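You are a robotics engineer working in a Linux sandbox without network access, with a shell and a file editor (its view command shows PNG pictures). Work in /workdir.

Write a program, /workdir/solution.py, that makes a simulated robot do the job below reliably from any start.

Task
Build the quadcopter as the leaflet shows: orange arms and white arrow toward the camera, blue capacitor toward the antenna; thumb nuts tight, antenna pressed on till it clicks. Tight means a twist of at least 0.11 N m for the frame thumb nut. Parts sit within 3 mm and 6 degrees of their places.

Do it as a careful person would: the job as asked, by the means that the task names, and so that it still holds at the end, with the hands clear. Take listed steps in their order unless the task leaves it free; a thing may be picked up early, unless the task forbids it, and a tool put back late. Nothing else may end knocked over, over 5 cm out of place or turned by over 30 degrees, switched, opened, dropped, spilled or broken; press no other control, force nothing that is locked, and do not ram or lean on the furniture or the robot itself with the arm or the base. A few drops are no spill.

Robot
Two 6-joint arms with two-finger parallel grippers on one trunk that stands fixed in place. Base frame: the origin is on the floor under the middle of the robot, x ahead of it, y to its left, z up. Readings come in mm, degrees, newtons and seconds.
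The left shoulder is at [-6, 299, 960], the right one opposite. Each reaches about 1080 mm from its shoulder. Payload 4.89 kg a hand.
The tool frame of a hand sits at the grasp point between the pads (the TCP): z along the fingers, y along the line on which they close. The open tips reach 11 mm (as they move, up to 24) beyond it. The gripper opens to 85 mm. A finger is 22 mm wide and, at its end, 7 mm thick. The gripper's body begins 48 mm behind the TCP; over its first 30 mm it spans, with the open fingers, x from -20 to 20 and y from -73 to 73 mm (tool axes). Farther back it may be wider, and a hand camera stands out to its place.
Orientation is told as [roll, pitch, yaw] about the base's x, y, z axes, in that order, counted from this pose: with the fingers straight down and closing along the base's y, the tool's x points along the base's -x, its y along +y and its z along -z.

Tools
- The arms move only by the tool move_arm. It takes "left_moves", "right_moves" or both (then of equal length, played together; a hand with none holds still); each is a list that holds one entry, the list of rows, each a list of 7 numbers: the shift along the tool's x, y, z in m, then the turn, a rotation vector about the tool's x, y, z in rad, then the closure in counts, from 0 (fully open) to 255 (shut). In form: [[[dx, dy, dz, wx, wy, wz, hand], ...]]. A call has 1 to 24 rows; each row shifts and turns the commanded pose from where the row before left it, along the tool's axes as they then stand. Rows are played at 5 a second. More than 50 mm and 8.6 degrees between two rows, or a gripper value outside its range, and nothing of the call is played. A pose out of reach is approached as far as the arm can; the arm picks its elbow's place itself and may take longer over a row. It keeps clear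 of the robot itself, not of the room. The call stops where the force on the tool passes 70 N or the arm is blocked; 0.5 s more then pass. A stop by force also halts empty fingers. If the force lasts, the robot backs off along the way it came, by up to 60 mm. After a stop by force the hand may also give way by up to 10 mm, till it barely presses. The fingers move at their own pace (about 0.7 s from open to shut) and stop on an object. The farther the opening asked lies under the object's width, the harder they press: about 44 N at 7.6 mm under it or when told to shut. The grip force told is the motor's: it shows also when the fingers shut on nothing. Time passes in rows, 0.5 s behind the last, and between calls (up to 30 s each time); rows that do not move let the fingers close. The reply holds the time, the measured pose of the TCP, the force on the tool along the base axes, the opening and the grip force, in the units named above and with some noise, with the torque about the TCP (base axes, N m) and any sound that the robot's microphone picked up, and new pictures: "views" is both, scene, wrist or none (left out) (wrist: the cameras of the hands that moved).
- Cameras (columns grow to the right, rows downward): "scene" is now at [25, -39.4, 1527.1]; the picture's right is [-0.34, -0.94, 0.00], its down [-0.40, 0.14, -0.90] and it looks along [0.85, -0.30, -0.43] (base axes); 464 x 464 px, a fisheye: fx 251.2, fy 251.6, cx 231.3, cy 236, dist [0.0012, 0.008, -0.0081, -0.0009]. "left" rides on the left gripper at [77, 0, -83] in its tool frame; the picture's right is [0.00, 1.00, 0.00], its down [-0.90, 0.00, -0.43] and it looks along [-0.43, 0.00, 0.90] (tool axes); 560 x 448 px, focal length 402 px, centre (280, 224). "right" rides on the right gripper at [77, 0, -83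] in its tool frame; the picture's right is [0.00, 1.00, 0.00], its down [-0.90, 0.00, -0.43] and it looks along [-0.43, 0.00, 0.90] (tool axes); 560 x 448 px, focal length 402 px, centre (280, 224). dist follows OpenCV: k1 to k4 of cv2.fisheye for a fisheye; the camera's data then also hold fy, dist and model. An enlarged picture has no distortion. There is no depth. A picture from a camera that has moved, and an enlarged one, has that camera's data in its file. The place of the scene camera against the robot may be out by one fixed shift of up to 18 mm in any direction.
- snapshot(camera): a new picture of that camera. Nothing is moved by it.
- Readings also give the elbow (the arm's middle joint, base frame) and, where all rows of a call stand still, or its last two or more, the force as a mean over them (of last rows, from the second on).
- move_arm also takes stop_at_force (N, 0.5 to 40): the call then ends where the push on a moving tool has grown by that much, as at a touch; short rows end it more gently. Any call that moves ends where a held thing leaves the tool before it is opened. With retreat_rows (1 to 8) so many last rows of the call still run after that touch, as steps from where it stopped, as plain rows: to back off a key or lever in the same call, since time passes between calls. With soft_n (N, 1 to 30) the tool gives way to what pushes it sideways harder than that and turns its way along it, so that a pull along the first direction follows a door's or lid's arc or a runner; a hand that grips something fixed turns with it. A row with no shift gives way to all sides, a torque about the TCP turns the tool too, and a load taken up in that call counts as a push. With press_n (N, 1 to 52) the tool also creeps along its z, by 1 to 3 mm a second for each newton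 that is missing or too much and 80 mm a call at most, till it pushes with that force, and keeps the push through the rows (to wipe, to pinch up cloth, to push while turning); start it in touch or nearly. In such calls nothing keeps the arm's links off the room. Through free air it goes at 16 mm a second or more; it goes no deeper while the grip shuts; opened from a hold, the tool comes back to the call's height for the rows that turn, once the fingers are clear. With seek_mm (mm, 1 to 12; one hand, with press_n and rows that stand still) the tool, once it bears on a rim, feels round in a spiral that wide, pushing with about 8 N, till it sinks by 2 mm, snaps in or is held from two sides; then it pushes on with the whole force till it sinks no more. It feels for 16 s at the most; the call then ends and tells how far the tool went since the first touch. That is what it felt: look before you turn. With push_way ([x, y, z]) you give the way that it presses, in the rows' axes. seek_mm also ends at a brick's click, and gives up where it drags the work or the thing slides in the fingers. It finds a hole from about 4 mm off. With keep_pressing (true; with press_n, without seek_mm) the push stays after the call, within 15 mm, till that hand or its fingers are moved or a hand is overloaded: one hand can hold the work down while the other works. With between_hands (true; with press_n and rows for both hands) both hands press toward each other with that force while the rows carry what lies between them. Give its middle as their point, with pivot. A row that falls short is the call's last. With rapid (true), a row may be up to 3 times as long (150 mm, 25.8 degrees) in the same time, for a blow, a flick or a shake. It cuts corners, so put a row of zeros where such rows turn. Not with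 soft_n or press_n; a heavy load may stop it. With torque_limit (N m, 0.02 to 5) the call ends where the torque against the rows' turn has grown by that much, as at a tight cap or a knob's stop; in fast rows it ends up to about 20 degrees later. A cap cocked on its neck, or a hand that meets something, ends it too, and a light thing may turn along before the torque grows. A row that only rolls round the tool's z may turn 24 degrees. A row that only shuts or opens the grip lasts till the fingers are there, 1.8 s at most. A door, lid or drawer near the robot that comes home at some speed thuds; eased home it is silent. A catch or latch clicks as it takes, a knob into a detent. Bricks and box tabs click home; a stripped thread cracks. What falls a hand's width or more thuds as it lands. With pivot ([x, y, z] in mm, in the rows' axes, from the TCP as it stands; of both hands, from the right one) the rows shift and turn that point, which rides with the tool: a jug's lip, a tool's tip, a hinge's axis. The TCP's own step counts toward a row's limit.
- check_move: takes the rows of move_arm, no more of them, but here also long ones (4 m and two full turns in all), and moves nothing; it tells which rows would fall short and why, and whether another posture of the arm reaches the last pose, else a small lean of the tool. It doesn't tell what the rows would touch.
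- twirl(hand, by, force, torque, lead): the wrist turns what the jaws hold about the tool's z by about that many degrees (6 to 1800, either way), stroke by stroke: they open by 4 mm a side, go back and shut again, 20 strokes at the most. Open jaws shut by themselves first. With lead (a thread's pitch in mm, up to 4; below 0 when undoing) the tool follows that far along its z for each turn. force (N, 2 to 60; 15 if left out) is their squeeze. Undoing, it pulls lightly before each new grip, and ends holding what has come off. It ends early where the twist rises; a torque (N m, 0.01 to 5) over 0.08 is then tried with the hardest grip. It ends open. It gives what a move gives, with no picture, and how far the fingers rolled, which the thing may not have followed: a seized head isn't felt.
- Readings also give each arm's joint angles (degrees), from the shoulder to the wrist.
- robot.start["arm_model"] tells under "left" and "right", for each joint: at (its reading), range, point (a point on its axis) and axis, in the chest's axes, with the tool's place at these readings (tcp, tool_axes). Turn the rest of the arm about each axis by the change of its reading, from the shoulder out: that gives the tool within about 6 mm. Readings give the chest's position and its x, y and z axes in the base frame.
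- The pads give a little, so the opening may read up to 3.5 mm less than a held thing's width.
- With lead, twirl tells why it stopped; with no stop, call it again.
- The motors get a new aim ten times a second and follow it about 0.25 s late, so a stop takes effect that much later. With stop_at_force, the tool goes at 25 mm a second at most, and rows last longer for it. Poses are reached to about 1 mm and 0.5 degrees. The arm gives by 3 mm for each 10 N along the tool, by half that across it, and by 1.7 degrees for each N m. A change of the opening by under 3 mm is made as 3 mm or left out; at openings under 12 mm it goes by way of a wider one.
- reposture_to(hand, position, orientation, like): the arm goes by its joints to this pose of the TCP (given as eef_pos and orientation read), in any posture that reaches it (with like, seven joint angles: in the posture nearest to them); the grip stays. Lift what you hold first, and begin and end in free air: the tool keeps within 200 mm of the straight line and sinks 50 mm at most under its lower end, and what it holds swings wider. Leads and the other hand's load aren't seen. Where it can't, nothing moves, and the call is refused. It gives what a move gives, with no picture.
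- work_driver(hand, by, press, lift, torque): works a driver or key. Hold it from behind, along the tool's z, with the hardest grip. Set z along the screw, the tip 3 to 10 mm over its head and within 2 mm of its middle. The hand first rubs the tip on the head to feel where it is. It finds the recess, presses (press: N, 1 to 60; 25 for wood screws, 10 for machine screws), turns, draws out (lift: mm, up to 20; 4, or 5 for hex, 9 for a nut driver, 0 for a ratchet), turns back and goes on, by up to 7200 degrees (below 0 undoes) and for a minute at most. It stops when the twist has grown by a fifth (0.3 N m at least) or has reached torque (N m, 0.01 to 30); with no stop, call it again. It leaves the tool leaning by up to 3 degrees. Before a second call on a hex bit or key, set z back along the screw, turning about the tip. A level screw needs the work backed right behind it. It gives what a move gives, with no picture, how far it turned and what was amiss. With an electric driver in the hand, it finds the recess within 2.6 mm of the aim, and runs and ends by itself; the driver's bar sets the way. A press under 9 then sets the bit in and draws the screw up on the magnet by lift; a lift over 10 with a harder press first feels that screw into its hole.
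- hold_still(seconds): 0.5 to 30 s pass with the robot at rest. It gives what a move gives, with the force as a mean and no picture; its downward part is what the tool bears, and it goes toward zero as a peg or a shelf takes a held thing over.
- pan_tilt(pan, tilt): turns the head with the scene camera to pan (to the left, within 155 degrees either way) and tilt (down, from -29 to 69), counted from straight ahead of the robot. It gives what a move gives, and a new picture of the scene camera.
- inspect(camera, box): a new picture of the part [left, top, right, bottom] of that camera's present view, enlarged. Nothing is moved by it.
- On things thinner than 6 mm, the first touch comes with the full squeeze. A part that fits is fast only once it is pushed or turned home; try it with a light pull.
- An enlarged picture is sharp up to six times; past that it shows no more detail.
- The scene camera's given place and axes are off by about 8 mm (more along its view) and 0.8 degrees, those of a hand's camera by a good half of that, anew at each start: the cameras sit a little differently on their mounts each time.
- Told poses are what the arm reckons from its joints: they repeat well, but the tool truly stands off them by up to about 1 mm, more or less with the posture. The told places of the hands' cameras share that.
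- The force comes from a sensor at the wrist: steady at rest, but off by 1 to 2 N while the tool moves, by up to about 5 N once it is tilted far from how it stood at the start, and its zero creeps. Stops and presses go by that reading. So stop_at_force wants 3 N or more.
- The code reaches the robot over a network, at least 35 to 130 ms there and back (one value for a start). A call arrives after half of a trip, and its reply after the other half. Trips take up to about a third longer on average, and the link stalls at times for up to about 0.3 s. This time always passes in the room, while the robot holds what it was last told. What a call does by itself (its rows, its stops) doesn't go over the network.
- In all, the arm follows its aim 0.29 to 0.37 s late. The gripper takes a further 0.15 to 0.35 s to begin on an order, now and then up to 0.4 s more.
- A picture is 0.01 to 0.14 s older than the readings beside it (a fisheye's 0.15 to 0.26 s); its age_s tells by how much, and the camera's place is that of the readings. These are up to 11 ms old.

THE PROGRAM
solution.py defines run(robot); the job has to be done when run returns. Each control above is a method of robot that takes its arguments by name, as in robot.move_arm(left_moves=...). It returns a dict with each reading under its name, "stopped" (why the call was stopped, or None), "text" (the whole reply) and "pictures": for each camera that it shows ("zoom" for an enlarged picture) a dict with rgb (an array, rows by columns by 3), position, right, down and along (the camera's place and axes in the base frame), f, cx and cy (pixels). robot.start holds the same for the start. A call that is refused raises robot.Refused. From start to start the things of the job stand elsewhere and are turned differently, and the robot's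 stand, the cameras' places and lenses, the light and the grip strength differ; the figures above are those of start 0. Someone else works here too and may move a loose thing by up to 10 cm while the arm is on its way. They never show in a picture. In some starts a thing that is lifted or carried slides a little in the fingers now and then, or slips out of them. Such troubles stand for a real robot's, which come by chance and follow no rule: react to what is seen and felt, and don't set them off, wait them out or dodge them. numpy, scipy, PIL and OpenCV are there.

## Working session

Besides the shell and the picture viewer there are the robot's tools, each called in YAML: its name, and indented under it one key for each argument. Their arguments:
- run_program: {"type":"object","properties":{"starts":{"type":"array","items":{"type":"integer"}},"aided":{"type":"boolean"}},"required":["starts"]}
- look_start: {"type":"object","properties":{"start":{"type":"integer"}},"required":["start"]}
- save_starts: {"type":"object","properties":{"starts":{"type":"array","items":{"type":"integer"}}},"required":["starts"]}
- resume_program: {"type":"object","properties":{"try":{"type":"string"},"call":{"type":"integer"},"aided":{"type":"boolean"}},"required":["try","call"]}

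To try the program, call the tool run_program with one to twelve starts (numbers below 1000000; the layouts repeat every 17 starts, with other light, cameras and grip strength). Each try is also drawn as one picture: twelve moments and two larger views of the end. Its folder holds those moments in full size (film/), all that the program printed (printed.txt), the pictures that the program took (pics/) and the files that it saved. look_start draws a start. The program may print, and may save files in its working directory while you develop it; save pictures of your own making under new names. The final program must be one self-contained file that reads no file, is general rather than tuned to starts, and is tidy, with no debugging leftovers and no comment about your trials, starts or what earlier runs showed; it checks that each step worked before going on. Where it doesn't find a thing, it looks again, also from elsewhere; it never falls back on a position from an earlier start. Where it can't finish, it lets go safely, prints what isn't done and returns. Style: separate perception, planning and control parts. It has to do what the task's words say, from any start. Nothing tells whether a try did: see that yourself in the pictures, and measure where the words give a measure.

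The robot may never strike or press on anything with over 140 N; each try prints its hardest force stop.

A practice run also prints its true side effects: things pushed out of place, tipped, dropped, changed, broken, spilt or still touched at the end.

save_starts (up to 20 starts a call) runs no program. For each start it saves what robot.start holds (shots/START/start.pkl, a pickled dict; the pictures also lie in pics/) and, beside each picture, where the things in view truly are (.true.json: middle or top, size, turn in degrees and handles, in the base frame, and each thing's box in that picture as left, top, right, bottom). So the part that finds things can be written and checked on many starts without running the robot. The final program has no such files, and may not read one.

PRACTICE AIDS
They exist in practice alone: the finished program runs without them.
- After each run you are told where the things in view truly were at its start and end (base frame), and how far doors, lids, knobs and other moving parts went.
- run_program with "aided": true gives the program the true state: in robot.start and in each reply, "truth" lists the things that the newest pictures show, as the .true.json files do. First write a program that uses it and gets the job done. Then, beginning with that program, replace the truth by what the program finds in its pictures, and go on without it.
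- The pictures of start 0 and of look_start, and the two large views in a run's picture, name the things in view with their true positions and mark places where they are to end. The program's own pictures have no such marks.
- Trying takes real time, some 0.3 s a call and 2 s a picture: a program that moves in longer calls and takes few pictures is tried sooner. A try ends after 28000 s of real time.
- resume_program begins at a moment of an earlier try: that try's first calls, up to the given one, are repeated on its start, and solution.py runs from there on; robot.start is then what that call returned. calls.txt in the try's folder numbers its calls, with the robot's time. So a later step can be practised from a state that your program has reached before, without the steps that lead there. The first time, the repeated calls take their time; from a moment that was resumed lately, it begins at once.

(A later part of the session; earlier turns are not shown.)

View /workdir/pics/a.png

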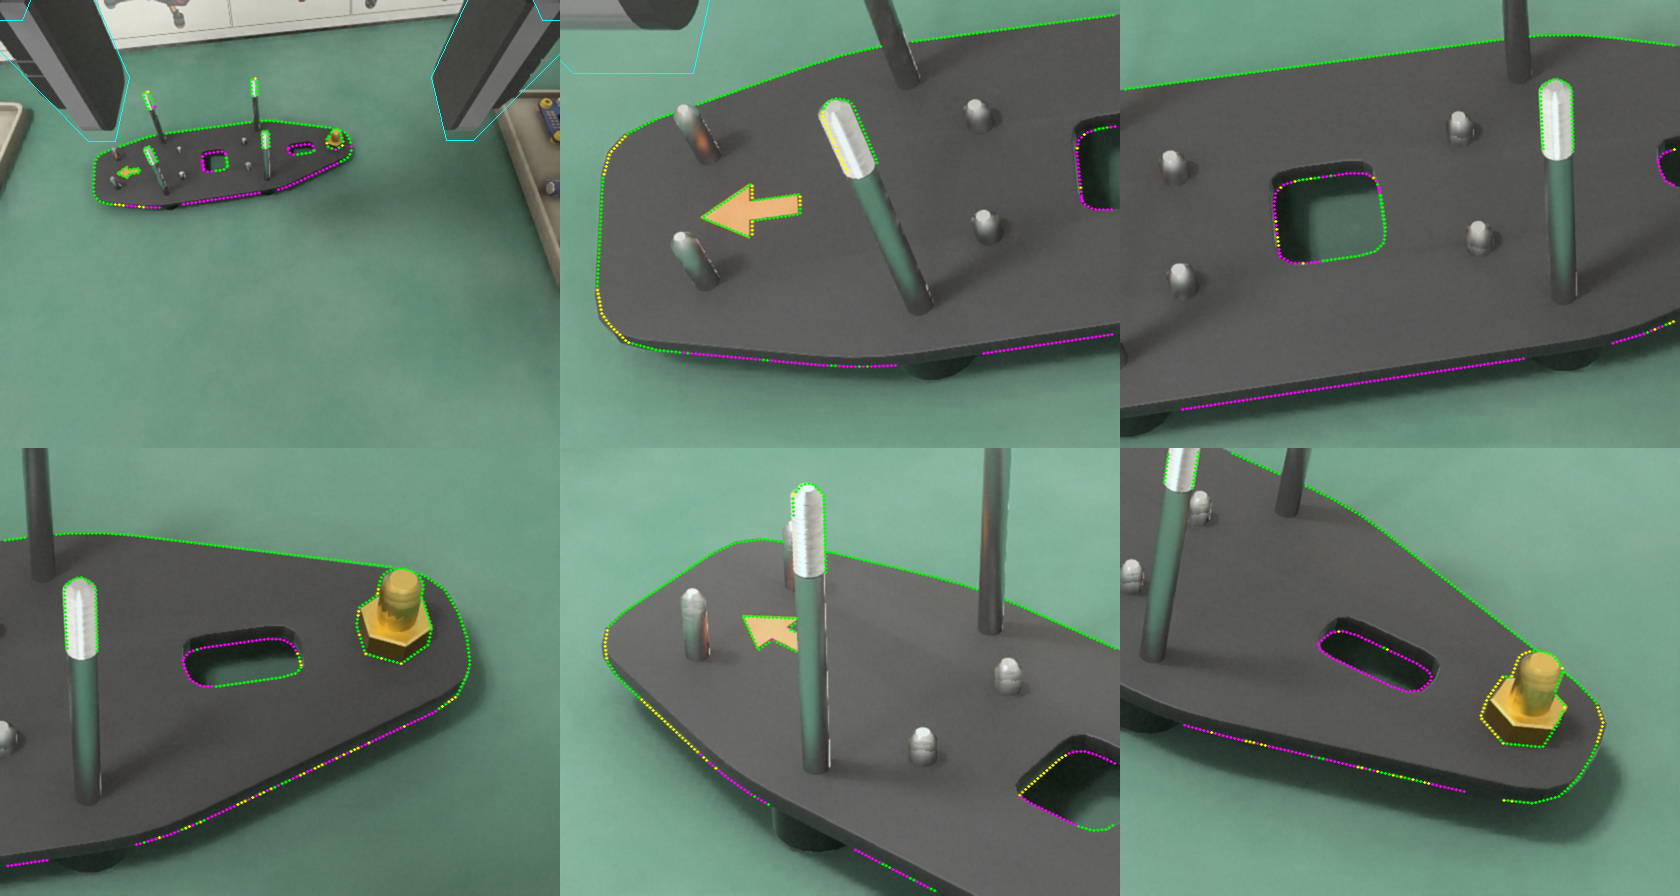

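```bash
cd /workdir && ls && wc -l src/*.py dev/*.py && cat build.py
```

```text
build.py
dev
pics
runs
shots
show_truth.py
solution.py
src
start0
   98 src/a_geometry.py
  248 src/b_shapes.py
  254 src/c_vision.py
   50 dev/ba0.py
   27 dev/draw.py
   41 dev/explore_lib.py
  600 dev/lib.py
   11 dev/look.py
    9 dev/mont.py
   34 dev/off.py
   23 dev/t1.py
   13 dev/t2.py
   20 dev/t3.py
   13 dev/t4.py
   16 dev/t5.py
 1457 total
import glob,sys
# build.py [extra dev files...] -> solution.py
src=''.join(open(f).read() for f in sorted(glob.glob('/workdir/src/*.py')))
open('/workdir/dev/lib.py','w').write(src)
for f in sys.argv[1:]:
    if f!='-': src+='\n\n'+open(f).read()
if len(sys.argv)>1: open('/workdir/solution.py','w').write(src)
```

```bash
cd /workdir && cat src/a_geometry.py src/b_shapes.py
```

```text
"""Builds the quadcopter of the leaflet with a two-armed robot.

The right hand does all the fitting; the left hand passes over the parts that the right cannot reach.
Lengths are in mm, angles in degrees, poses are 4 x 4 matrices in the robot's base frame.

Sections: geometry, shapes of the parts, perception, planning, control, the job.
"""
import itertools
from dataclasses import dataclass, field

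import cv2
import numpy as np
from scipy import ndimage
from scipy.spatial import ConvexHull
from scipy.spatial.transform import Rotation


# ======================================================================================================
# Geometry
# ======================================================================================================

UP = np.array([0.0, 0.0, 1.0])


def pose(position=(0, 0, 0), rotation=None):
    result = np.eye(4)
    result[:3, 3] = position
    if rotation is not None:
        result[:3, :3] = rotation
    return result


def shift(x=0.0, y=0.0, z=0.0):
    return pose((x, y, z))


def turn(axis, degrees):
    """A turn about the axis named 'x', 'y' or 'z'."""
    i, j = {"x": (1, 2), "y": (2, 0), "z": (0, 1)}[axis]
    cos, sin = np.cos(np.radians(degrees)), np.sin(np.radians(degrees))
    result = np.eye(4)
    result[i, i], result[i, j], result[j, i], result[j, j] = cos, -sin, sin, cos
    return result


def from_vector(radians):
    return Rotation.from_rotvec(radians).as_matrix()


def to_vector(rotation):
    return Rotation.from_matrix(rotation[:3, :3]).as_rotvec()


def inverse(frame):
    return pose(-frame[:3, :3].T @ frame[:3, 3], frame[:3, :3].T)


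def place(frame, points):
    """Points given in a frame, expressed in that frame's parent."""
    return np.asarray(points, float) @ frame[:3, :3].T + frame[:3, 3]


def unit(vectors):
    return vectors / np.maximum(np.linalg.norm(vectors, axis=-1, keepdims=True), 1e-12)


def heading(frame):
    return np.degrees(np.arctan2(frame[1, 0], frame[0, 0]))


def lean(frame):
    """The angle between the frame's z axis and straight up."""
    return np.degrees(np.arccos(np.clip(frame[2, 2], -1, 1)))


def distance(a, b):
    return float(np.linalg.norm(a[:3, 3] - b[:3, 3]))


def angle_between(a, b):
    return float(np.degrees(np.linalg.norm(to_vector(a[:3, :3].T @ b[:3, :3]))))


def blend(a, b, share):
    """The pose that lies this share of the way from a to b."""
    rotation = a[:3, :3] @ from_vector(share * to_vector(a[:3, :3].T @ b[:3, :3]))
    return pose(a[:3, 3] + share * (b[:3, 3] - a[:3, 3]), rotation)


def aligning(source, target):
    """The smallest rotation that takes one direction to another."""
    axis = np.cross(source, target)
    return from_vector(unit(axis) * np.arctan2(np.linalg.norm(axis), source @ target))


def levelled(frame):
    """The frame, tipped by the least that sets its z axis straight up."""
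    return pose(frame[:3, 3], aligning(frame[:3, 2], UP) @ frame[:3, :3])


# ======================================================================================================
# Shapes: every thing is a set of convex, coloured pieces
# ======================================================================================================

TABLE_Z = 740.0
TRAY_FLOOR = 4.0
CORNERS = [(1, 1), (1, -1), (-1, -1), (-1, 1)]
STUDS = [(32.0 * a, 21.0 * b) for a, b in CORNERS]
STACK_PINS = [(15.25 * a, 15.25 * b) for a, b in CORNERS]
CAMERA_PINS = [(62.0, 11.5), (62.0, -11.5)]
SOCKET = (-82.0, 0.0)
STUD_TOP = 55.0
PEG_SPACING = 15.0


class Piece:
    """A convex solid of one colour. Holes are convex outlines that run through it along z."""

    def __init__(self, vertices, colour, holes=(), traced=True):
        self.vertices = np.asarray(vertices, float)
        self.colour = colour
        self.holes = [np.asarray(hole, float) for hole in holes]
        self.traced = traced and colour != "metal"
        hull = ConvexHull(self.vertices)
        self.triangles = self.vertices[hull.simplices]
        self.planes = np.unique(hull.equations.round(5), axis=0)
        self.hole_planes = [ConvexHull(hole).equations for hole in self.holes]
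        self.low, self.high = self.vertices.min(0), self.vertices.max(0)
        self.centre = (self.low + self.high) / 2
        self.radius = np.linalg.norm(self.vertices - self.centre, axis=1).max()

    def moved(self, frame):
        return Piece(place(frame, self.vertices), self.colour, traced=self.traced)

    def entry(self, origin, rays):
        """How far along each unit ray the piece is met; infinite where it is missed."""
        result = np.full(len(rays), np.inf)
        offset = self.centre - origin
        near = np.flatnonzero((rays @ offset) ** 2 >= offset @ offset - self.radius ** 2)
        if not len(near):
            return result
        rays = rays[near]
        slope = rays @ self.planes[:, :3].T
        slope[np.abs(slope) < 1e-9] = 1e-9
        reach = -(self.planes[:, :3] @ origin + self.planes[:, 3]) / slope
        enters = np.where(slope < 0, reach, -np.inf).max(1)
        hit = (enters < np.where(slope > 0, reach, np.inf).min(1)) & (enters > 0)
        for planes in self.hole_planes:
            through = hit.copy()
            for z in (self.low[2], self.high[2]):
                spot = origin[:2] + rays[:, :2] * ((z - origin[2]) / (rays[:, 2:] + 1e-12))
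                through &= (spot @ planes[:, :2].T + planes[:, 2]).max(1) < 0
            hit &= ~through
        result[near[hit]] = enters[hit]
        return result

    def surface(self, spacing):
        """Points spread over the piece's faces."""
        points = [self.vertices]
        for a, b, c in self.triangles:
            steps = int(max(np.linalg.norm(b - a), np.linalg.norm(c - a), np.linalg.norm(c - b)) / spacing) + 1
            u, v = np.mgrid[:steps + 1, :steps + 1].reshape(2, -1) / steps
            inside = u + v <= 1 + 1e-9
            points.append(a + u[inside, None] * (b - a) + v[inside, None] * (c - a))
        points = np.vstack(points)
        return points[np.unique((points / spacing).round(), axis=0, return_index=True)[1]]


def circle(diameter, at=(0, 0), sides=20, start=0.0):
    angles = np.radians(start + np.arange(sides) * 360 / sides)
    return np.asarray(at) + diameter / 2 * np.c_[np.cos(angles), np.sin(angles)]


def rectangle(x0, x1, y0, y1):
    return np.array([(x0, y0), (x1, y0), (x1, y1), (x0, y1)], float)


def mirrored(upper_half):
    """A counter-clockwise outline from its corners with y > 0, listed from front to back."""
    upper_half = np.asarray(upper_half, float)
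    return np.vstack([upper_half, upper_half[::-1] * (1, -1)])


def rounded(outline, cut):
    """The outline with each corner bent round, from that far before it to that far behind it."""
    points = []
    cuts = np.broadcast_to(cut, len(outline))
    for before, corner, after, size in zip(np.roll(outline, 1, 0), outline, np.roll(outline, -1, 0), cuts):
        a, b = corner + size * unit(before - corner), corner + size * unit(after - corner)
        points += [(1 - t) ** 2 * a + 2 * t * (1 - t) * corner + t ** 2 * b for t in (0, 1 / 3, 2 / 3, 1)]
    return np.array(points)


def at_height(outline, z):
    return np.c_[outline, np.full(len(outline), float(z))]


def slab(outline, z0, z1, colour, holes=(), traced=True):
    return Piece(np.vstack([at_height(outline, z0), at_height(outline, z1)]), colour, holes, traced)


def box(x0, x1, y0, y1, z0, z1, colour, traced=True):
    return slab(rectangle(x0, x1, min(y0, y1), max(y0, y1)), z0, z1, colour, traced=traced)


def turned(profile, colour, at=(0, 0), traced=True):
    """A round piece from its (diameter, height) pairs."""
    return Piece(np.vstack([at_height(circle(d, at), z) for d, z in profile]), colour, traced=traced)


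def bore(diameter, z, at=(0, 0)):
    """The dark mouth of a deep hole in a face at height z."""
    return turned([(diameter, z - 0.02), (diameter, z + 0.02)], "bore", at)


def arrow(tail, neck, tip, shaft, head, z, colour):
    return [box(tail, neck, -shaft / 2, shaft / 2, z, z + 0.15, colour),
            slab(np.array([(neck, -head / 2), (tip, 0), (neck, head / 2)]), z, z + 0.15, colour)]


def bottom_plate_pieces():
    outline = rounded(mirrored([(78, 18), (40, 29), (-40, 29), (-93, 10.5)]), [8, 8, 8, 8, 8, 8, 8, 8])
    windows = [rounded(rectangle(-8, 8, -9, 9), 4), rounded(rectangle(-68, -50, -5, 5), 4)]
    pieces = [slab(outline, 8, 11, "black", windows)] + arrow(49, 56, 63.2, 3.6, 10, 11, "orange")
    for x, y in STUDS:
        peg = (x - np.sign(x) * PEG_SPACING / 2 ** 0.5, y - np.sign(y) * PEG_SPACING / 2 ** 0.5)
        pieces += [turned([(14, 0), (14, 8)], "black", (x, y), traced=False),
                   turned([(3.9, 11), (3.9, 43)], "metal", (x, y)),
                   turned([(3.9, 43), (3.9, STUD_TOP - 1.3), (2, STUD_TOP)], "steel", (x, y)),
                   turned([(4, 11), (4, 14.3), (2, 15.6)], "metal", peg)]
    pieces += [turned([(3.4, 11), (3.4, 21.5), (1.6, 23)], "metal", at) for at in CAMERA_PINS]
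    return pieces + [turned([(14, 0), (14, 8)], "black", (-80, 0), traced=False),
                     slab(circle(11.2, SOCKET, 6, 30), 11, 15, "gold"),
                     turned([(6.4, 15), (6.4, 22), (4.6, 23)], "gold", SOCKET)]


def motor_arm_pieces(colour):
    motor = (106, 0)
    root = rounded(mirrored([(35, 5.7), (10, 6.5), (-20.3, 6.5)]), [0.1, 5, 3.5, 3.5, 5, 0.1])
    return [slab(root, 0, 5, "black", [circle(4.5), circle(4.5, (-PEG_SPACING, 0))]),
            box(20, 35, -3.3, 3.3, 5, 7, "black"),
            Piece(np.vstack([at_height(rectangle(35, 63, -6.25, 6.25), z) for z in (-0.3, 6.8)]
                            + [at_height(rectangle(35.6, 62.4, -5.6, 5.6), 7.6)]), colour),
            box(63, 83, -5.7, 5.7, 0, 5, "black"), box(63, 93, -3.3, 3.3, 5, 7, "black"),
            slab(np.vstack([[(83, 5.7), (83, -5.7)], circle(28, motor)]), 0, 5, "black"),
            turned([(18, -11), (27.5, -1), (27.5, 0)], colour, motor, traced=False),
            turned([(27.6, 5), (27.6, 20.3), (25, 21.5)], "black", motor),
            turned([(25, 21.5), (25, 21.6)], "metal", motor),
            turned([(5, 21.6), (5, 38)], "metal", motor)]


def clamp_plate_pieces():
    holes = [circle(4.5, at) for at in STUDS] + [circle(16)]
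    pieces = [slab(rounded(rectangle(-41, 41, -29, 29), 8), 0, 2.5, "black", holes)]
    for at in STACK_PINS:
        pieces += [slab(circle(6.2, at, 6), 2.5, 5, "steel"), turned([(3, 5), (3, 22.5), (1.4, 24)], "metal", at)]
    return pieces


def grommets(colour):
    pieces = []
    for at in STACK_PINS:
        pieces += [turned([(6.2, 0), (7, 1.2), (7, 3.2)], colour, at, traced=False),
                   turned([(7, 4.8), (7, 6.8), (6.2, 8)], colour, at), bore(3.7, 8, at)]
    return pieces


def speed_controller_pieces():
    capacitor = turned([(9, 0), (10, 0.6), (10, 14.4), (9, 15)], "blue").moved(shift(-38, 0, 5) @ turn("y", 90))
    return grommets("purple") + [
        slab(rounded(rectangle(-21, 21, -21, 21), 4), 3.2, 4.8, "green"),
        box(-10.5, 10.5, -17, 17, 4.8, 8, "red"), box(-11, 11, -17, 17, 0.2, 3.2, "black", traced=False),
        box(-10.5, 10.5, 17.8, 20.5, 4.8, 4.9, "metal"), box(-10.5, 10.5, -20.5, -17.8, 4.8, 4.9, "metal"),
        box(-23, -19, -2.5, 2.5, 4.8, 6, "metal"), capacitor]


def flight_controller_pieces():
    return grommets("yellow") + arrow(2, 10, 18, 3.8, 11, 4.8, "white") + [
        slab(rounded(rectangle(-19.5, 19.5, -19.5, 19.5), 4), 3.2, 4.8, "blue"),
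        box(-10, 0, -5, 5, 4.8, 6, "black"), box(-17, -11.8, -8.2, 8.2, 4.8, 5.5, "metal"),
        box(-6, 6, 13.8, 18.8, 4.8, 8, "white"), box(-4.4, 4.4, -19.3, -12.3, 4.8, 8, "metal"),
        box(-11, 11, -15, 15, 0.2, 3.2, "black", traced=False)]


def nose_camera_pieces():
    lens = turned([(13, 0), (16, 4), (16, 9), (10, 12)], "black").moved(shift(6, 0, 16) @ turn("y", 75))
    pieces = [box(-10, 7.5, -16, 16, 0, 5, "crimson"), box(-9, 5, -9.5, 9.5, 5, 24, "black"), lens]
    for side in (1, -1):
        pieces += [slab(rounded(rectangle(-10, 7, *sorted((9.5 * side, 16 * side))), 1.2), 5, 24, "crimson"),
                   turned([(4.4, 24), (4.4, 24.05)], "metal", (0, 11.8 * side))]
    return pieces


def standoff_pieces():
    return [turned([(9.2, 0), (10, 0.5), (10, 27.5), (9.2, 28)], "red"), bore(4.5, 28), bore(4.5, 0)]


def top_plate_pieces():
    outline = rounded(mirrored([(68, 17), (39, 29), (-39, 29), (-68, 17)]), 8)
    holes = [circle(4.5, at) for at in STUDS]
    holes += [rounded(rectangle(-11, 11, y - 1.5, y + 1.5), 1.2) for y in (22.5, -22.5)]
    holes += [rounded(rectangle(x - 4.5, x + 4.5, -8, 8), 3) for x in (56.5, -56.5)]
    return [slab(outline, 0, 2.5, "black", holes), box(-46, 46, -10, 10, 2.5, 3.7, "grey")]


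def nut_pieces():
    return [turned([(13, 0), (13, 2.5)], "gold"), turned([(16.8, 2.5), (16.8, 12)], "gold"),
            bore(3.8, 12), bore(3.8, 0)]


def antenna_pieces():
    return [turned([(12, 0), (12, 9)], "gold"), turned([(12, 9), (12, 16), (8, 18)], "black"),
            turned([(5, 18), (5, 52)], "black"), turned([(7, 52), (17.6, 56), (17.6, 69.5), (14, 72)], "red")]


def tray_pieces(length, rim, ribs, pegs=()):
    """A tray whose x axis points away from the robot, with its label at the near side."""
    a, b = 112, length / 2
    pieces = [box(-a, a, -b, b, 0, TRAY_FLOOR, "tray"), box(-a + 7, -a + 19, -50, 50, 4, 4.2, "metal")]
    pieces += [box(-a, a, side * (b - 4), side * b, TRAY_FLOOR, rim, "tray") for side in (1, -1)]
    pieces += [box(x, x + 4, -b, b, TRAY_FLOOR, rim, "tray") for x in (-a, a - 4)]
    pieces += [box(x - p, x + p, y - q, y + q, TRAY_FLOOR, top, "tray") for x, y, p, q, top in ribs]
    return pieces + [turned([(4, TRAY_FLOOR), (4, 16)], "tray", at) for at in pegs]


FINGER_WIDTH = 22.0
FULLY_OPEN = 85.2


def fingertip(opening):
    """How far the fingers' ends lie beyond the TCP."""
    return float(np.interp(opening, [0, 11, 18.5, 32.5, 45, 58.5, 72.5, 85.2],
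                           [24.3, 24.6, 24.5, 23.6, 21.9, 19.6, 15.7, 11.1]))


def hand_pieces(opening):
    """The gripper in its tool frame."""
    half, tip, edge = opening / 2, fingertip(opening), FINGER_WIDTH / 2
    pieces = [box(-38, 38, -44, 44, -150, -62, "hand")]
    for side in (1, -1):
        def level(x, inner, outer, z):
            return [(a * x, side * y, z) for a in (1, -1) for y in (inner, outer)]
        pieces += [Piece(level(edge, half, half + 7, tip) + level(edge, half, half + 14, tip - 37), "hand"),
                   Piece(level(14, half + 2, half + 17, tip - 37) + level(20, half + 2, half + 31, tip - 59)
                         + level(20, 5, half / 2 + 52, -78), "hand")]
    return pieces
```

```bash
cd /workdir && cat src/c_vision.py dev/draw.py dev/t5.py dev/explore_lib.py
```

```text
# ======================================================================================================
# Perception
# ======================================================================================================

# How the surfaces look once the camera's colour cast is taken out; the first shade is the usual one.
SHADES = {
    "mat": [(78, 118, 97), (42, 68, 55)],
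    "tray": [(178, 170, 150), (110, 104, 90)],
    "black": [(55, 56, 58), (28, 29, 30), (85, 86, 90)],
    "grey": [(140, 142, 150)],
    "white": [(225, 226, 225)],
    "steel": [(205, 205, 205), (150, 150, 148)],
    "orange": [(235, 130, 58), (170, 90, 40)],
    "teal": [(55, 180, 185), (35, 125, 128)],
    "red": [(175, 38, 34), (105, 22, 20), (235, 75, 68)],
    "crimson": [(200, 42, 80), (130, 25, 52), (235, 90, 125)],
    "gold": [(190, 150, 45), (115, 90, 25), (250, 228, 120)],
    "yellow": [(230, 195, 60)],
    "purple": [(125, 65, 185), (80, 40, 125)],
    "blue": [(58, 78, 135), (38, 50, 88)],
    "green": [(55, 112, 75)],
}
ALIKE = [{"gold", "yellow"}, {"mat", "green"}, {"white", "steel", "grey"}]
COLOUR_AXES = np.array([[1 / 3, 1 / 3, 1 / 3], [1, -1, 0], [0.5, 0.5, -1]]) * [[0.6], [1], [1]]


def tone(rgb):
    """Brightness and two colour opponents; their differences do not depend on exposure or colour cast."""
    return np.log(np.asarray(rgb, np.float32) + 12) @ COLOUR_AXES.T.astype(np.float32)


def colour_step(inside, outside):
    """The direction in which the tone changes on passing from the outside colour to the inside one."""
    if "bore" in (inside, outside):
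        return np.array([-1.0 if inside == "bore" else 1.0, 0, 0])
    beyond = tone([SHADES["mat"][0], SHADES["tray"][0]]).mean(0) if outside is None else tone(SHADES[outside][0])
    return unit(tone(SHADES[inside][0]) - beyond)


@dataclass(eq=False)
class Body:
    """Pieces at a pose."""
    pieces: list
    pose: np.ndarray

    def at(self, new_pose):
        return Body(self.pieces, new_pose)

    def vertices(self):
        return place(self.pose, np.vstack([piece.vertices for piece in self.pieces]))


class View:
    """A picture, the place of the camera that took it, and the hand as it stood in the way."""

    def __init__(self, picture, mount_error, gains, hand):
        left, _, right = np.linalg.svd(np.stack([picture[k] for k in ("right", "down", "along")], 1))
        self.told = pose(picture["position"], left @ right)
        self.pose = self.told @ mount_error
        self.focal = float(picture["f"])
        self.centre = np.array([picture["cx"], picture["cy"]]) - 0.5
        self.rgb = cv2.GaussianBlur(picture["rgb"].astype(np.float32) * np.float32(gains), (0, 0), 0.7)
        self.size = np.array(self.rgb.shape[1::-1])
        self.hand = hand
        self._likeness = None

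    def project(self, points):
        local = (points - self.pose[:3, 3]) @ self.pose[:3, :3]
        return self.centre + self.focal * local[..., :2] / np.maximum(local[..., 2:], 1.0)

    def rays(self, pixels):
        local = np.concatenate([(pixels - self.centre) / self.focal, np.ones(pixels.shape[:-1] + (1,))], -1)
        return unit(local) @ self.pose[:3, :3].T

    def on_plane(self, pixels, z):
        rays = self.rays(pixels)
        return self.pose[:3, 3] + rays * (z - self.pose[2, 3]) / np.minimum(rays[..., 2:], -1e-3)

    def holds(self, pixels, border=0):
        return ((pixels >= border) & (pixels <= self.size - 1 - border)).all(-1)

    def cast(self, pixels, bodies):
        """For each pixel: the range of what is met first, and its piece (None where nothing is)."""
        rays = self.rays(pixels)
        nearest, met = np.full(len(rays), np.inf), np.full(len(rays), None, object)
        for body in bodies:
            origin, local = place(inverse(body.pose), self.pose[:3, 3]), rays @ body.pose[:3, :3]
            for piece in body.pieces:
                reach = piece.entry(origin, local)
                closer = reach < nearest
                nearest[closer], met[closer] = reach[closer], piece
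        return nearest, met

    def hand_mask(self, margin):
        mask = np.zeros(self.rgb.shape[:2], np.uint8)
        for piece in self.hand.pieces[1:]:
            corners = np.clip(self.project(place(self.hand.pose, piece.vertices)), -2e4, 2e4)
            cv2.fillConvexPoly(mask, cv2.convexHull(corners.astype(np.int32)), 1)
        return cv2.dilate(mask, np.ones((2 * margin + 1,) * 2, np.uint8)) > 0

    def likeness(self, colour):
        """For each pixel, the chance that it shows this colour."""
        if self._likeness is None:
            tones, weights = tone(self.rgb), {}
            for name, shades in SHADES.items():
                gaps = [(((tones - tone(shade)) / (0.17, 0.11, 0.13)) ** 2).sum(-1) for shade in shades]
                weights[name] = (1 + np.min(gaps, 0) / 4) ** -4
            total = sum(weights.values()) + 1e-3
            self._likeness = {name: (weight / total).astype(np.float32) for name, weight in weights.items()}
        return sum(self._likeness[name] for name in next((group for group in ALIKE if colour in group), {colour}))


@dataclass
class Contour:
    """Points of a body's colour edges as one view should show them."""
    points: np.ndarray      # in the body's frame
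    normals: np.ndarray     # in the picture, pointing out of the piece
    steps: np.ndarray       # the change of tone to expect
    weights: np.ndarray


def rims(piece, frame, view):
    """The closed lines that may bound the piece in the view, and the sense of their outward normals."""
    pixels = view.project(place(frame, piece.vertices)).astype(np.float32)
    yield piece.vertices[cv2.convexHull(pixels, returnPoints=False).ravel()], 1
    for hole in piece.holes:
        yield at_height(hole, piece.low[2]), -1
        yield at_height(hole, piece.high[2]), -1


def expected_contour(view, body, others=(), spacing=5.0):
    """Walks round each piece and keeps the stretches that are in plain sight and part two colours."""
    points, normals, owners = [], [], []
    for piece in (piece for piece in body.pieces if piece.traced):
        for line, sense in rims(piece, body.pose, view):
            line = np.vstack([line, line[:1]])
            pixels = view.project(place(body.pose, line))
            sides = np.diff(pixels, axis=0)
            run = np.r_[0, np.cumsum(np.linalg.norm(sides, axis=1) + 1e-9)]
            count = int(np.clip(run[-1] / spacing, 8, 1500))
            marks = (np.arange(count) + 0.5) * run[-1] / count
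            side = np.searchsorted(run, marks) - 1
            share = (marks - run[side]) / (run[side + 1] - run[side])
            area = (pixels[:-1, 0] * sides[:, 1] - pixels[:-1, 1] * sides[:, 0]).sum()
            points.append(line[side] + share[:, None] * (line[side + 1] - line[side]))
            normals.append(unit(sides[side, ::-1] * (1, -1)) * np.sign(area) * sense)
            owners += [piece] * count
    points, normals, owners = np.vstack(points), np.vstack(normals), np.array(owners, object)
    pixels = view.project(place(body.pose, points))
    shown = view.holds(pixels, 4)
    points, normals, owners, pixels = points[shown], normals[shown], owners[shown], pixels[shown]
    ranges = np.linalg.norm(place(body.pose, points) - view.pose[:3, 3], axis=1)
    probes = np.vstack([pixels + step * normals for step in (-0.6, 0.6, -2.5, 2.5)])
    reach, met = (a.reshape(4, -1) for a in view.cast(probes, [body, view.hand, *others]))
    keep, steps = [], []
    for i, piece in enumerate(owners):
        inside, outside, deep_inside, far_outside = (None if m is None else m.colour for m in met[:, i])
        plain = met[0, i] is piece and deep_inside == inside and reach[1, i] > ranges[i] - 0.5
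        if plain and not {outside, far_outside} & {inside, "metal", "hand"}:
            keep.append(i)
            steps.append((inside, outside))
    table = {pair: colour_step(*pair) for pair in set(steps)}
    weights = np.minimum(spacing * ranges[keep] / view.focal / 3.0, 1.0)
    return Contour(points[keep], normals[keep], np.array([table[pair] for pair in steps]).reshape(-1, 3), weights)


def find_edges(view, frame, contour, reach):
    """Looks along each normal for the expected change of tone; gives the pixels and which were found."""
    world = place(frame, contour.points)
    pixels = view.project(world)
    scale = view.focal / np.linalg.norm(world - view.pose[:3, 3], axis=1)
    limit = np.maximum(reach * scale, 2.0)
    span = int(min(limit.max(), 70)) + 4
    offsets = np.arange(-span, span + 1)
    profile = 0
    for aside in (-1.5, 0, 1.5):
        middle = pixels + aside * contour.normals[:, ::-1] * (1, -1)
        grid = (middle[:, None] + offsets[:, None] * contour.normals[:, None]).astype(np.float32)
        profile = profile + cv2.remap(view.rgb, grid, None, cv2.INTER_LINEAR, borderMode=cv2.BORDER_REPLICATE) / 3
    along = np.einsum("nkc,nc->nk", tone(profile), contour.steps)
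    contrast = along[:, :-4] - along[:, 4:]
    slope = np.linalg.norm(profile[:, 2:] - profile[:, :-2], axis=2)
    before, here, after, offsets = slope[:, :-2], slope[:, 1:-1], slope[:, 2:], offsets[2:-2]
    valid = (here >= before) & (here > after) & (contrast > 0.07) & (np.abs(offsets) <= limit[:, None])
    merit = valid * np.minimum(contrast, 0.4) * np.exp(-0.7 * (offsets / limit[:, None]) ** 2)
    best = (np.arange(len(merit)), merit.argmax(1))
    bend = np.minimum(before[best] - 2 * here[best] + after[best], -1e-6)
    offset = offsets[best[1]] + np.clip(0.5 * (before[best] - after[best]) / bend, -0.5, 0.5)
    return pixels + offset[:, None] * contour.normals, merit[best] > 0, np.minimum(contrast[best] / 0.25, 1.0)


def edge_terms(view, frame, contour, targets):
    """Edge misses in mm, how they change with a shift and turn of the body and of the camera, and mm per pixel."""
    world = place(frame, contour.points)
    local = (world - view.pose[:3, 3]) @ view.pose[:3, :3]
    pixel_size = local[:, 2] / view.focal
    misses = ((view.project(world) - targets) * contour.normals).sum(1) * pixel_size
    in_camera = np.c_[contour.normals, -(contour.normals * local[:, :2]).sum(1) / local[:, 2]]
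    in_world = in_camera @ view.pose[:3, :3].T
    by_body = np.c_[in_world, np.cross(world - frame[:3, 3], in_world)]
    return misses, by_body, -np.c_[in_camera, np.cross(local, in_camera)], pixel_size


def looseness(across=20.0, height=20.0, tilt=30.0, yaw=60.0):
    """How far a pose may be from its guess, along and about the base's axes."""
    return np.r_[across, across, height, np.radians([tilt, tilt, yaw])]


@dataclass
class Fit:
    pose: np.ndarray
    support: float      # the share of the expected edges that lie where they should
    length: float       # how much edge that is, in mm
    doubt: np.ndarray   # the standard errors of the pose


def fit_bodies(bodies, views, slack, reaches=(4, 2, 1, 0.6), others=(), calibrate=False):
    """Moves the bodies till their edges match the views. With calibrate, the camera's mount is fitted too."""
    guesses, frames = [body.pose for body in bodies], [body.pose.copy() for body in bodies]
    size = 6 * len(bodies) + 6
    prior = 1 / np.r_[np.tile(slack, len(bodies)), looseness(10, 15, 2, 2) * (1 if calibrate else 1e-6)] ** 2
    for reach in reaches:
        matches = []
        for view, (k, body) in itertools.product(views, enumerate(bodies)):
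            rest = [other.at(frame) for other, frame in zip(bodies, frames) if other is not body]
            contour = expected_contour(view, body.at(frames[k]), [*rest, *others], 5.0 if reach < 1.5 else 8.0)
            if len(contour.points):
                matches.append((view, k, contour, *find_edges(view, frames[k], contour, reach)))
        for narrowing in (0.6, 0.4, 0.3, 0.2, 0.2):
            drift = [np.r_[f[:3, 3] - g[:3, 3], to_vector(f[:3, :3] @ g[:3, :3].T)] for f, g in zip(frames, guesses)]
            normal, pull = np.diag(prior), prior * np.r_[np.ravel(drift), np.zeros(6)]
            agreed, expected = np.zeros(len(bodies)), np.full(len(bodies), 1e-6)
            for view, k, contour, targets, found, clarity in matches:
                misses, by_body, by_camera, pixel_size = edge_terms(view, frames[k], contour, targets)
                noise = np.hypot(0.12, 0.4 * pixel_size)
                weight = found * clarity * contour.weights / (1 + (misses / np.maximum(narrowing * reach, noise)) ** 2)
                jacobian = np.zeros((len(misses), size))
                jacobian[:, 6 * k:6 * k + 6], jacobian[:, -6:] = by_body, by_camera
                normal += jacobian.T @ (jacobian * (weight / noise ** 2)[:, None])
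                pull += jacobian.T @ (weight / noise ** 2 * misses)
                agreed[k] += contour.weights[found & (np.abs(misses) < 2.5 * noise)].sum()
                expected[k] += contour.weights.sum()
            *steps, mount_step = -np.linalg.solve(normal, pull).reshape(-1, 6)
            frames = [pose(f[:3, 3] + s[:3], from_vector(s[3:]) @ f[:3, :3]) for f, s in zip(frames, steps)]
            for view in views if calibrate else ():
                view.pose = view.pose @ pose(mount_step[:3], from_vector(mount_step[3:]))
    doubts = np.sqrt(np.diag(np.linalg.inv(normal))).reshape(-1, 6)
    return [Fit(f, a / e, 3 * a, d) for f, a, e, d in zip(frames, agreed, expected, doubts)]


def fit_body(body, views, slack, reaches=(4, 2, 1, 0.6), others=()):
    return fit_bodies([body], views, slack, reaches, others)[0]
import numpy as np,cv2
from lib import *
def overlay(view,bodies,others=(),scale=1,reach=1.0,hand=False,gamma=0.75):
    im=(255*(np.clip(view.rgb,0,255)/255)**gamma).astype(np.uint8)
    im=cv2.resize(im,None,fx=scale,fy=scale,interpolation=cv2.INTER_CUBIC)
    P=lambda p:tuple(int(round(x)) for x in ((p+0.5)*scale-0.5)*16)
    for b in bodies:
        c=expected_contour(view,b,[o for o in list(bodies)+list(others) if o is not b],spacing=4)
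        if not len(c.points): continue
        t,f,cl=find_edges(view,b.pose,c,reach); m,_,_,ps=edge_terms(view,b.pose,c,t)
        for p,ff,mm,s in zip(view.project(place(b.pose,c.points)),f,m,ps):
            col=(255,0,255) if not ff else ((0,255,0) if abs(mm)<2.5*np.hypot(.12,.4*s) else (255,255,0))
            cv2.circle(im,P(p),14,col,-1,cv2.LINE_AA,4)
    if hand:
        for pc in view.hand.pieces[1:]:
            h=cv2.convexHull(np.clip(view.project(place(view.hand.pose,pc.vertices))*scale,-2e4,2e4).astype(np.int32)); cv2.polylines(im,[h],True,(0,255,255),1)
    return im
def tile(ims,out,cols=3,rot=True):
    ims=[i[::-1,::-1] if rot else i for i in ims]
    h=max(i.shape[0] for i in ims); w=max(i.shape[1] for i in ims); cols=min(cols,len(ims))
    W=np.zeros((h*((len(ims)+cols-1)//cols),w*cols,3),np.uint8)
    for k,i in enumerate(ims): W[k//cols*h:k//cols*h+i.shape[0],k%cols*w:k%cols*w+i.shape[1]]=i
    cv2.imwrite(out,W[...,::-1])
DOWN=pose(rotation=np.diag([-1.,1,-1]))
def toolpose(p,o): return pose(p,Rotation.from_euler('xyz',o,degrees=True).as_matrix())@DOWN
def fmt(T): return '%s yaw %.2f lean %.2f'%(np.round(T[:3,3],2),heading(T),lean(T))
def fmte(E): return '%s %s'%(np.round(E[:3,3],2),np.round(np.degrees(to_vector(E)),3))
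from draw import *
import pickle,time
D=pickle.load(open('runs/006_start0/data.pkl','rb')); cal=pickle.load(open('dev/cal0.pkl','rb'))
x=cal['right']; E=pose(x[3:6],from_vector(x[:3]/100)); G=np.array([78/118/.735,1,97/118/.787])
H=hand_pieces(85.2)
V=[View(d['pic'],E,G,Body(H,toolpose(*d['pose'][:2]))) for d in D[:48]]
print(np.round(np.mean([inverse(v.hand.pose)@v.told for v in V],0),4))
b=Body(bottom_plate_pieces(),shift(908,-248,740)@turn('z',99.7)@shift(7.9,-0.8,0))
t=time.time(); Z=[v for i,v in enumerate(V) if i%4]
f=fit_bodies([b],Z,looseness(),(2,1,0.6,0.6),calibrate=True)[0]; print(time.time()-t,fmt(f.pose),f.support,f.length,f.doubt)
E=inverse(Z[0].told)@Z[0].pose; print(fmte(E))
for v in V: v.pose=v.told@E
for i in range(0,48,4):
    g=fit_body(b.at(f.pose),V[i+1:i+4],looseness(),(1,0.6,0.6)); print(i,fmte(inverse(f.pose)@g.pose),round(g.support,2))
tile([overlay(V[i],[b.at(f.pose)],hand=True) for i in (4,5,6,7,13,15)],'pics/a.png')
pickle.dump(dict(E=E,base=f.pose),open('dev/cal0b.pkl','wb'))
import numpy as np, json, pickle
from scipy.spatial.transform import Rotation as Rot
from PIL import Image
R0=np.diag([-1.,1.,-1.])
def ori2R(o): return Rot.from_euler('xyz',o,degrees=True).as_matrix()@R0
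def R2ori(R): return Rot.from_matrix(R@R0).as_euler('xyz',degrees=True)
class Arm:
    def __init__(s,robot,side):
        s.r=robot; s.side=side; s.last=robot.start; s.grip=0
        s.p=np.array(robot.start[side+'_eef_pos'],float); s.R=ori2R(robot.start[side+'_orientation'])
    def rows(s,p,R,grip=None,step=45,ang=8):
        g=s.grip if grip is None else grip
        rv=Rot.from_matrix(s.R.T@R).as_rotvec()
        n=int(max(1,np.ceil(np.linalg.norm(p-s.p)/step),np.ceil(np.degrees(np.linalg.norm(rv))/ang)))
        out=[];Rc=s.R
        for i in range(n):
            d=Rc.T@(p-s.p)/n/1000
            out.append([*map(float,d),*map(float,rv/n),int(g)])
            Rc=Rc@Rot.from_rotvec(rv/n).as_matrix()
        return out
    def go(s,p,o,grip=None,step=45,**kw):
        p=np.array(p,float); R=ori2R(o) if np.shape(o)==(3,) else o
        rows=s.rows(p,R,grip,step)
        if grip is not None: s.grip=grip
        for i in range(0,len(rows),24):
            k=dict(kw)
            if i+24<len(rows): k.pop('views',None)
            r=s.r.move_arm(**{s.side+'_moves':[rows[i:i+24]]},**k)
        s.p=p; s.R=R; s.last=r
        if r['stopped']:
            print('STOPPED',r['stopped']); s.p=np.array(r[s.side+'_eef_pos'],float); s.R=ori2R(r[s.side+'_orientation'])
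        return r
    def look(s,target,dist,tilt,yaw,**kw):
        # camera looks at target from dist, tilt = angle of view from straight down, toward yaw
        R=ori2R([0,-(tilt-25.5),yaw])
        al=R@np.array([-0.43,0,0.903])
        p=np.array(target)-al*dist-R@np.array([77,0,-83.])
        return s.go(p,R,**kw)
def save(pic,name):
    Image.fromarray(pic['rgb']).save(name+'.png')
    pickle.dump(pic,open(name+'.pkl','wb'))
```

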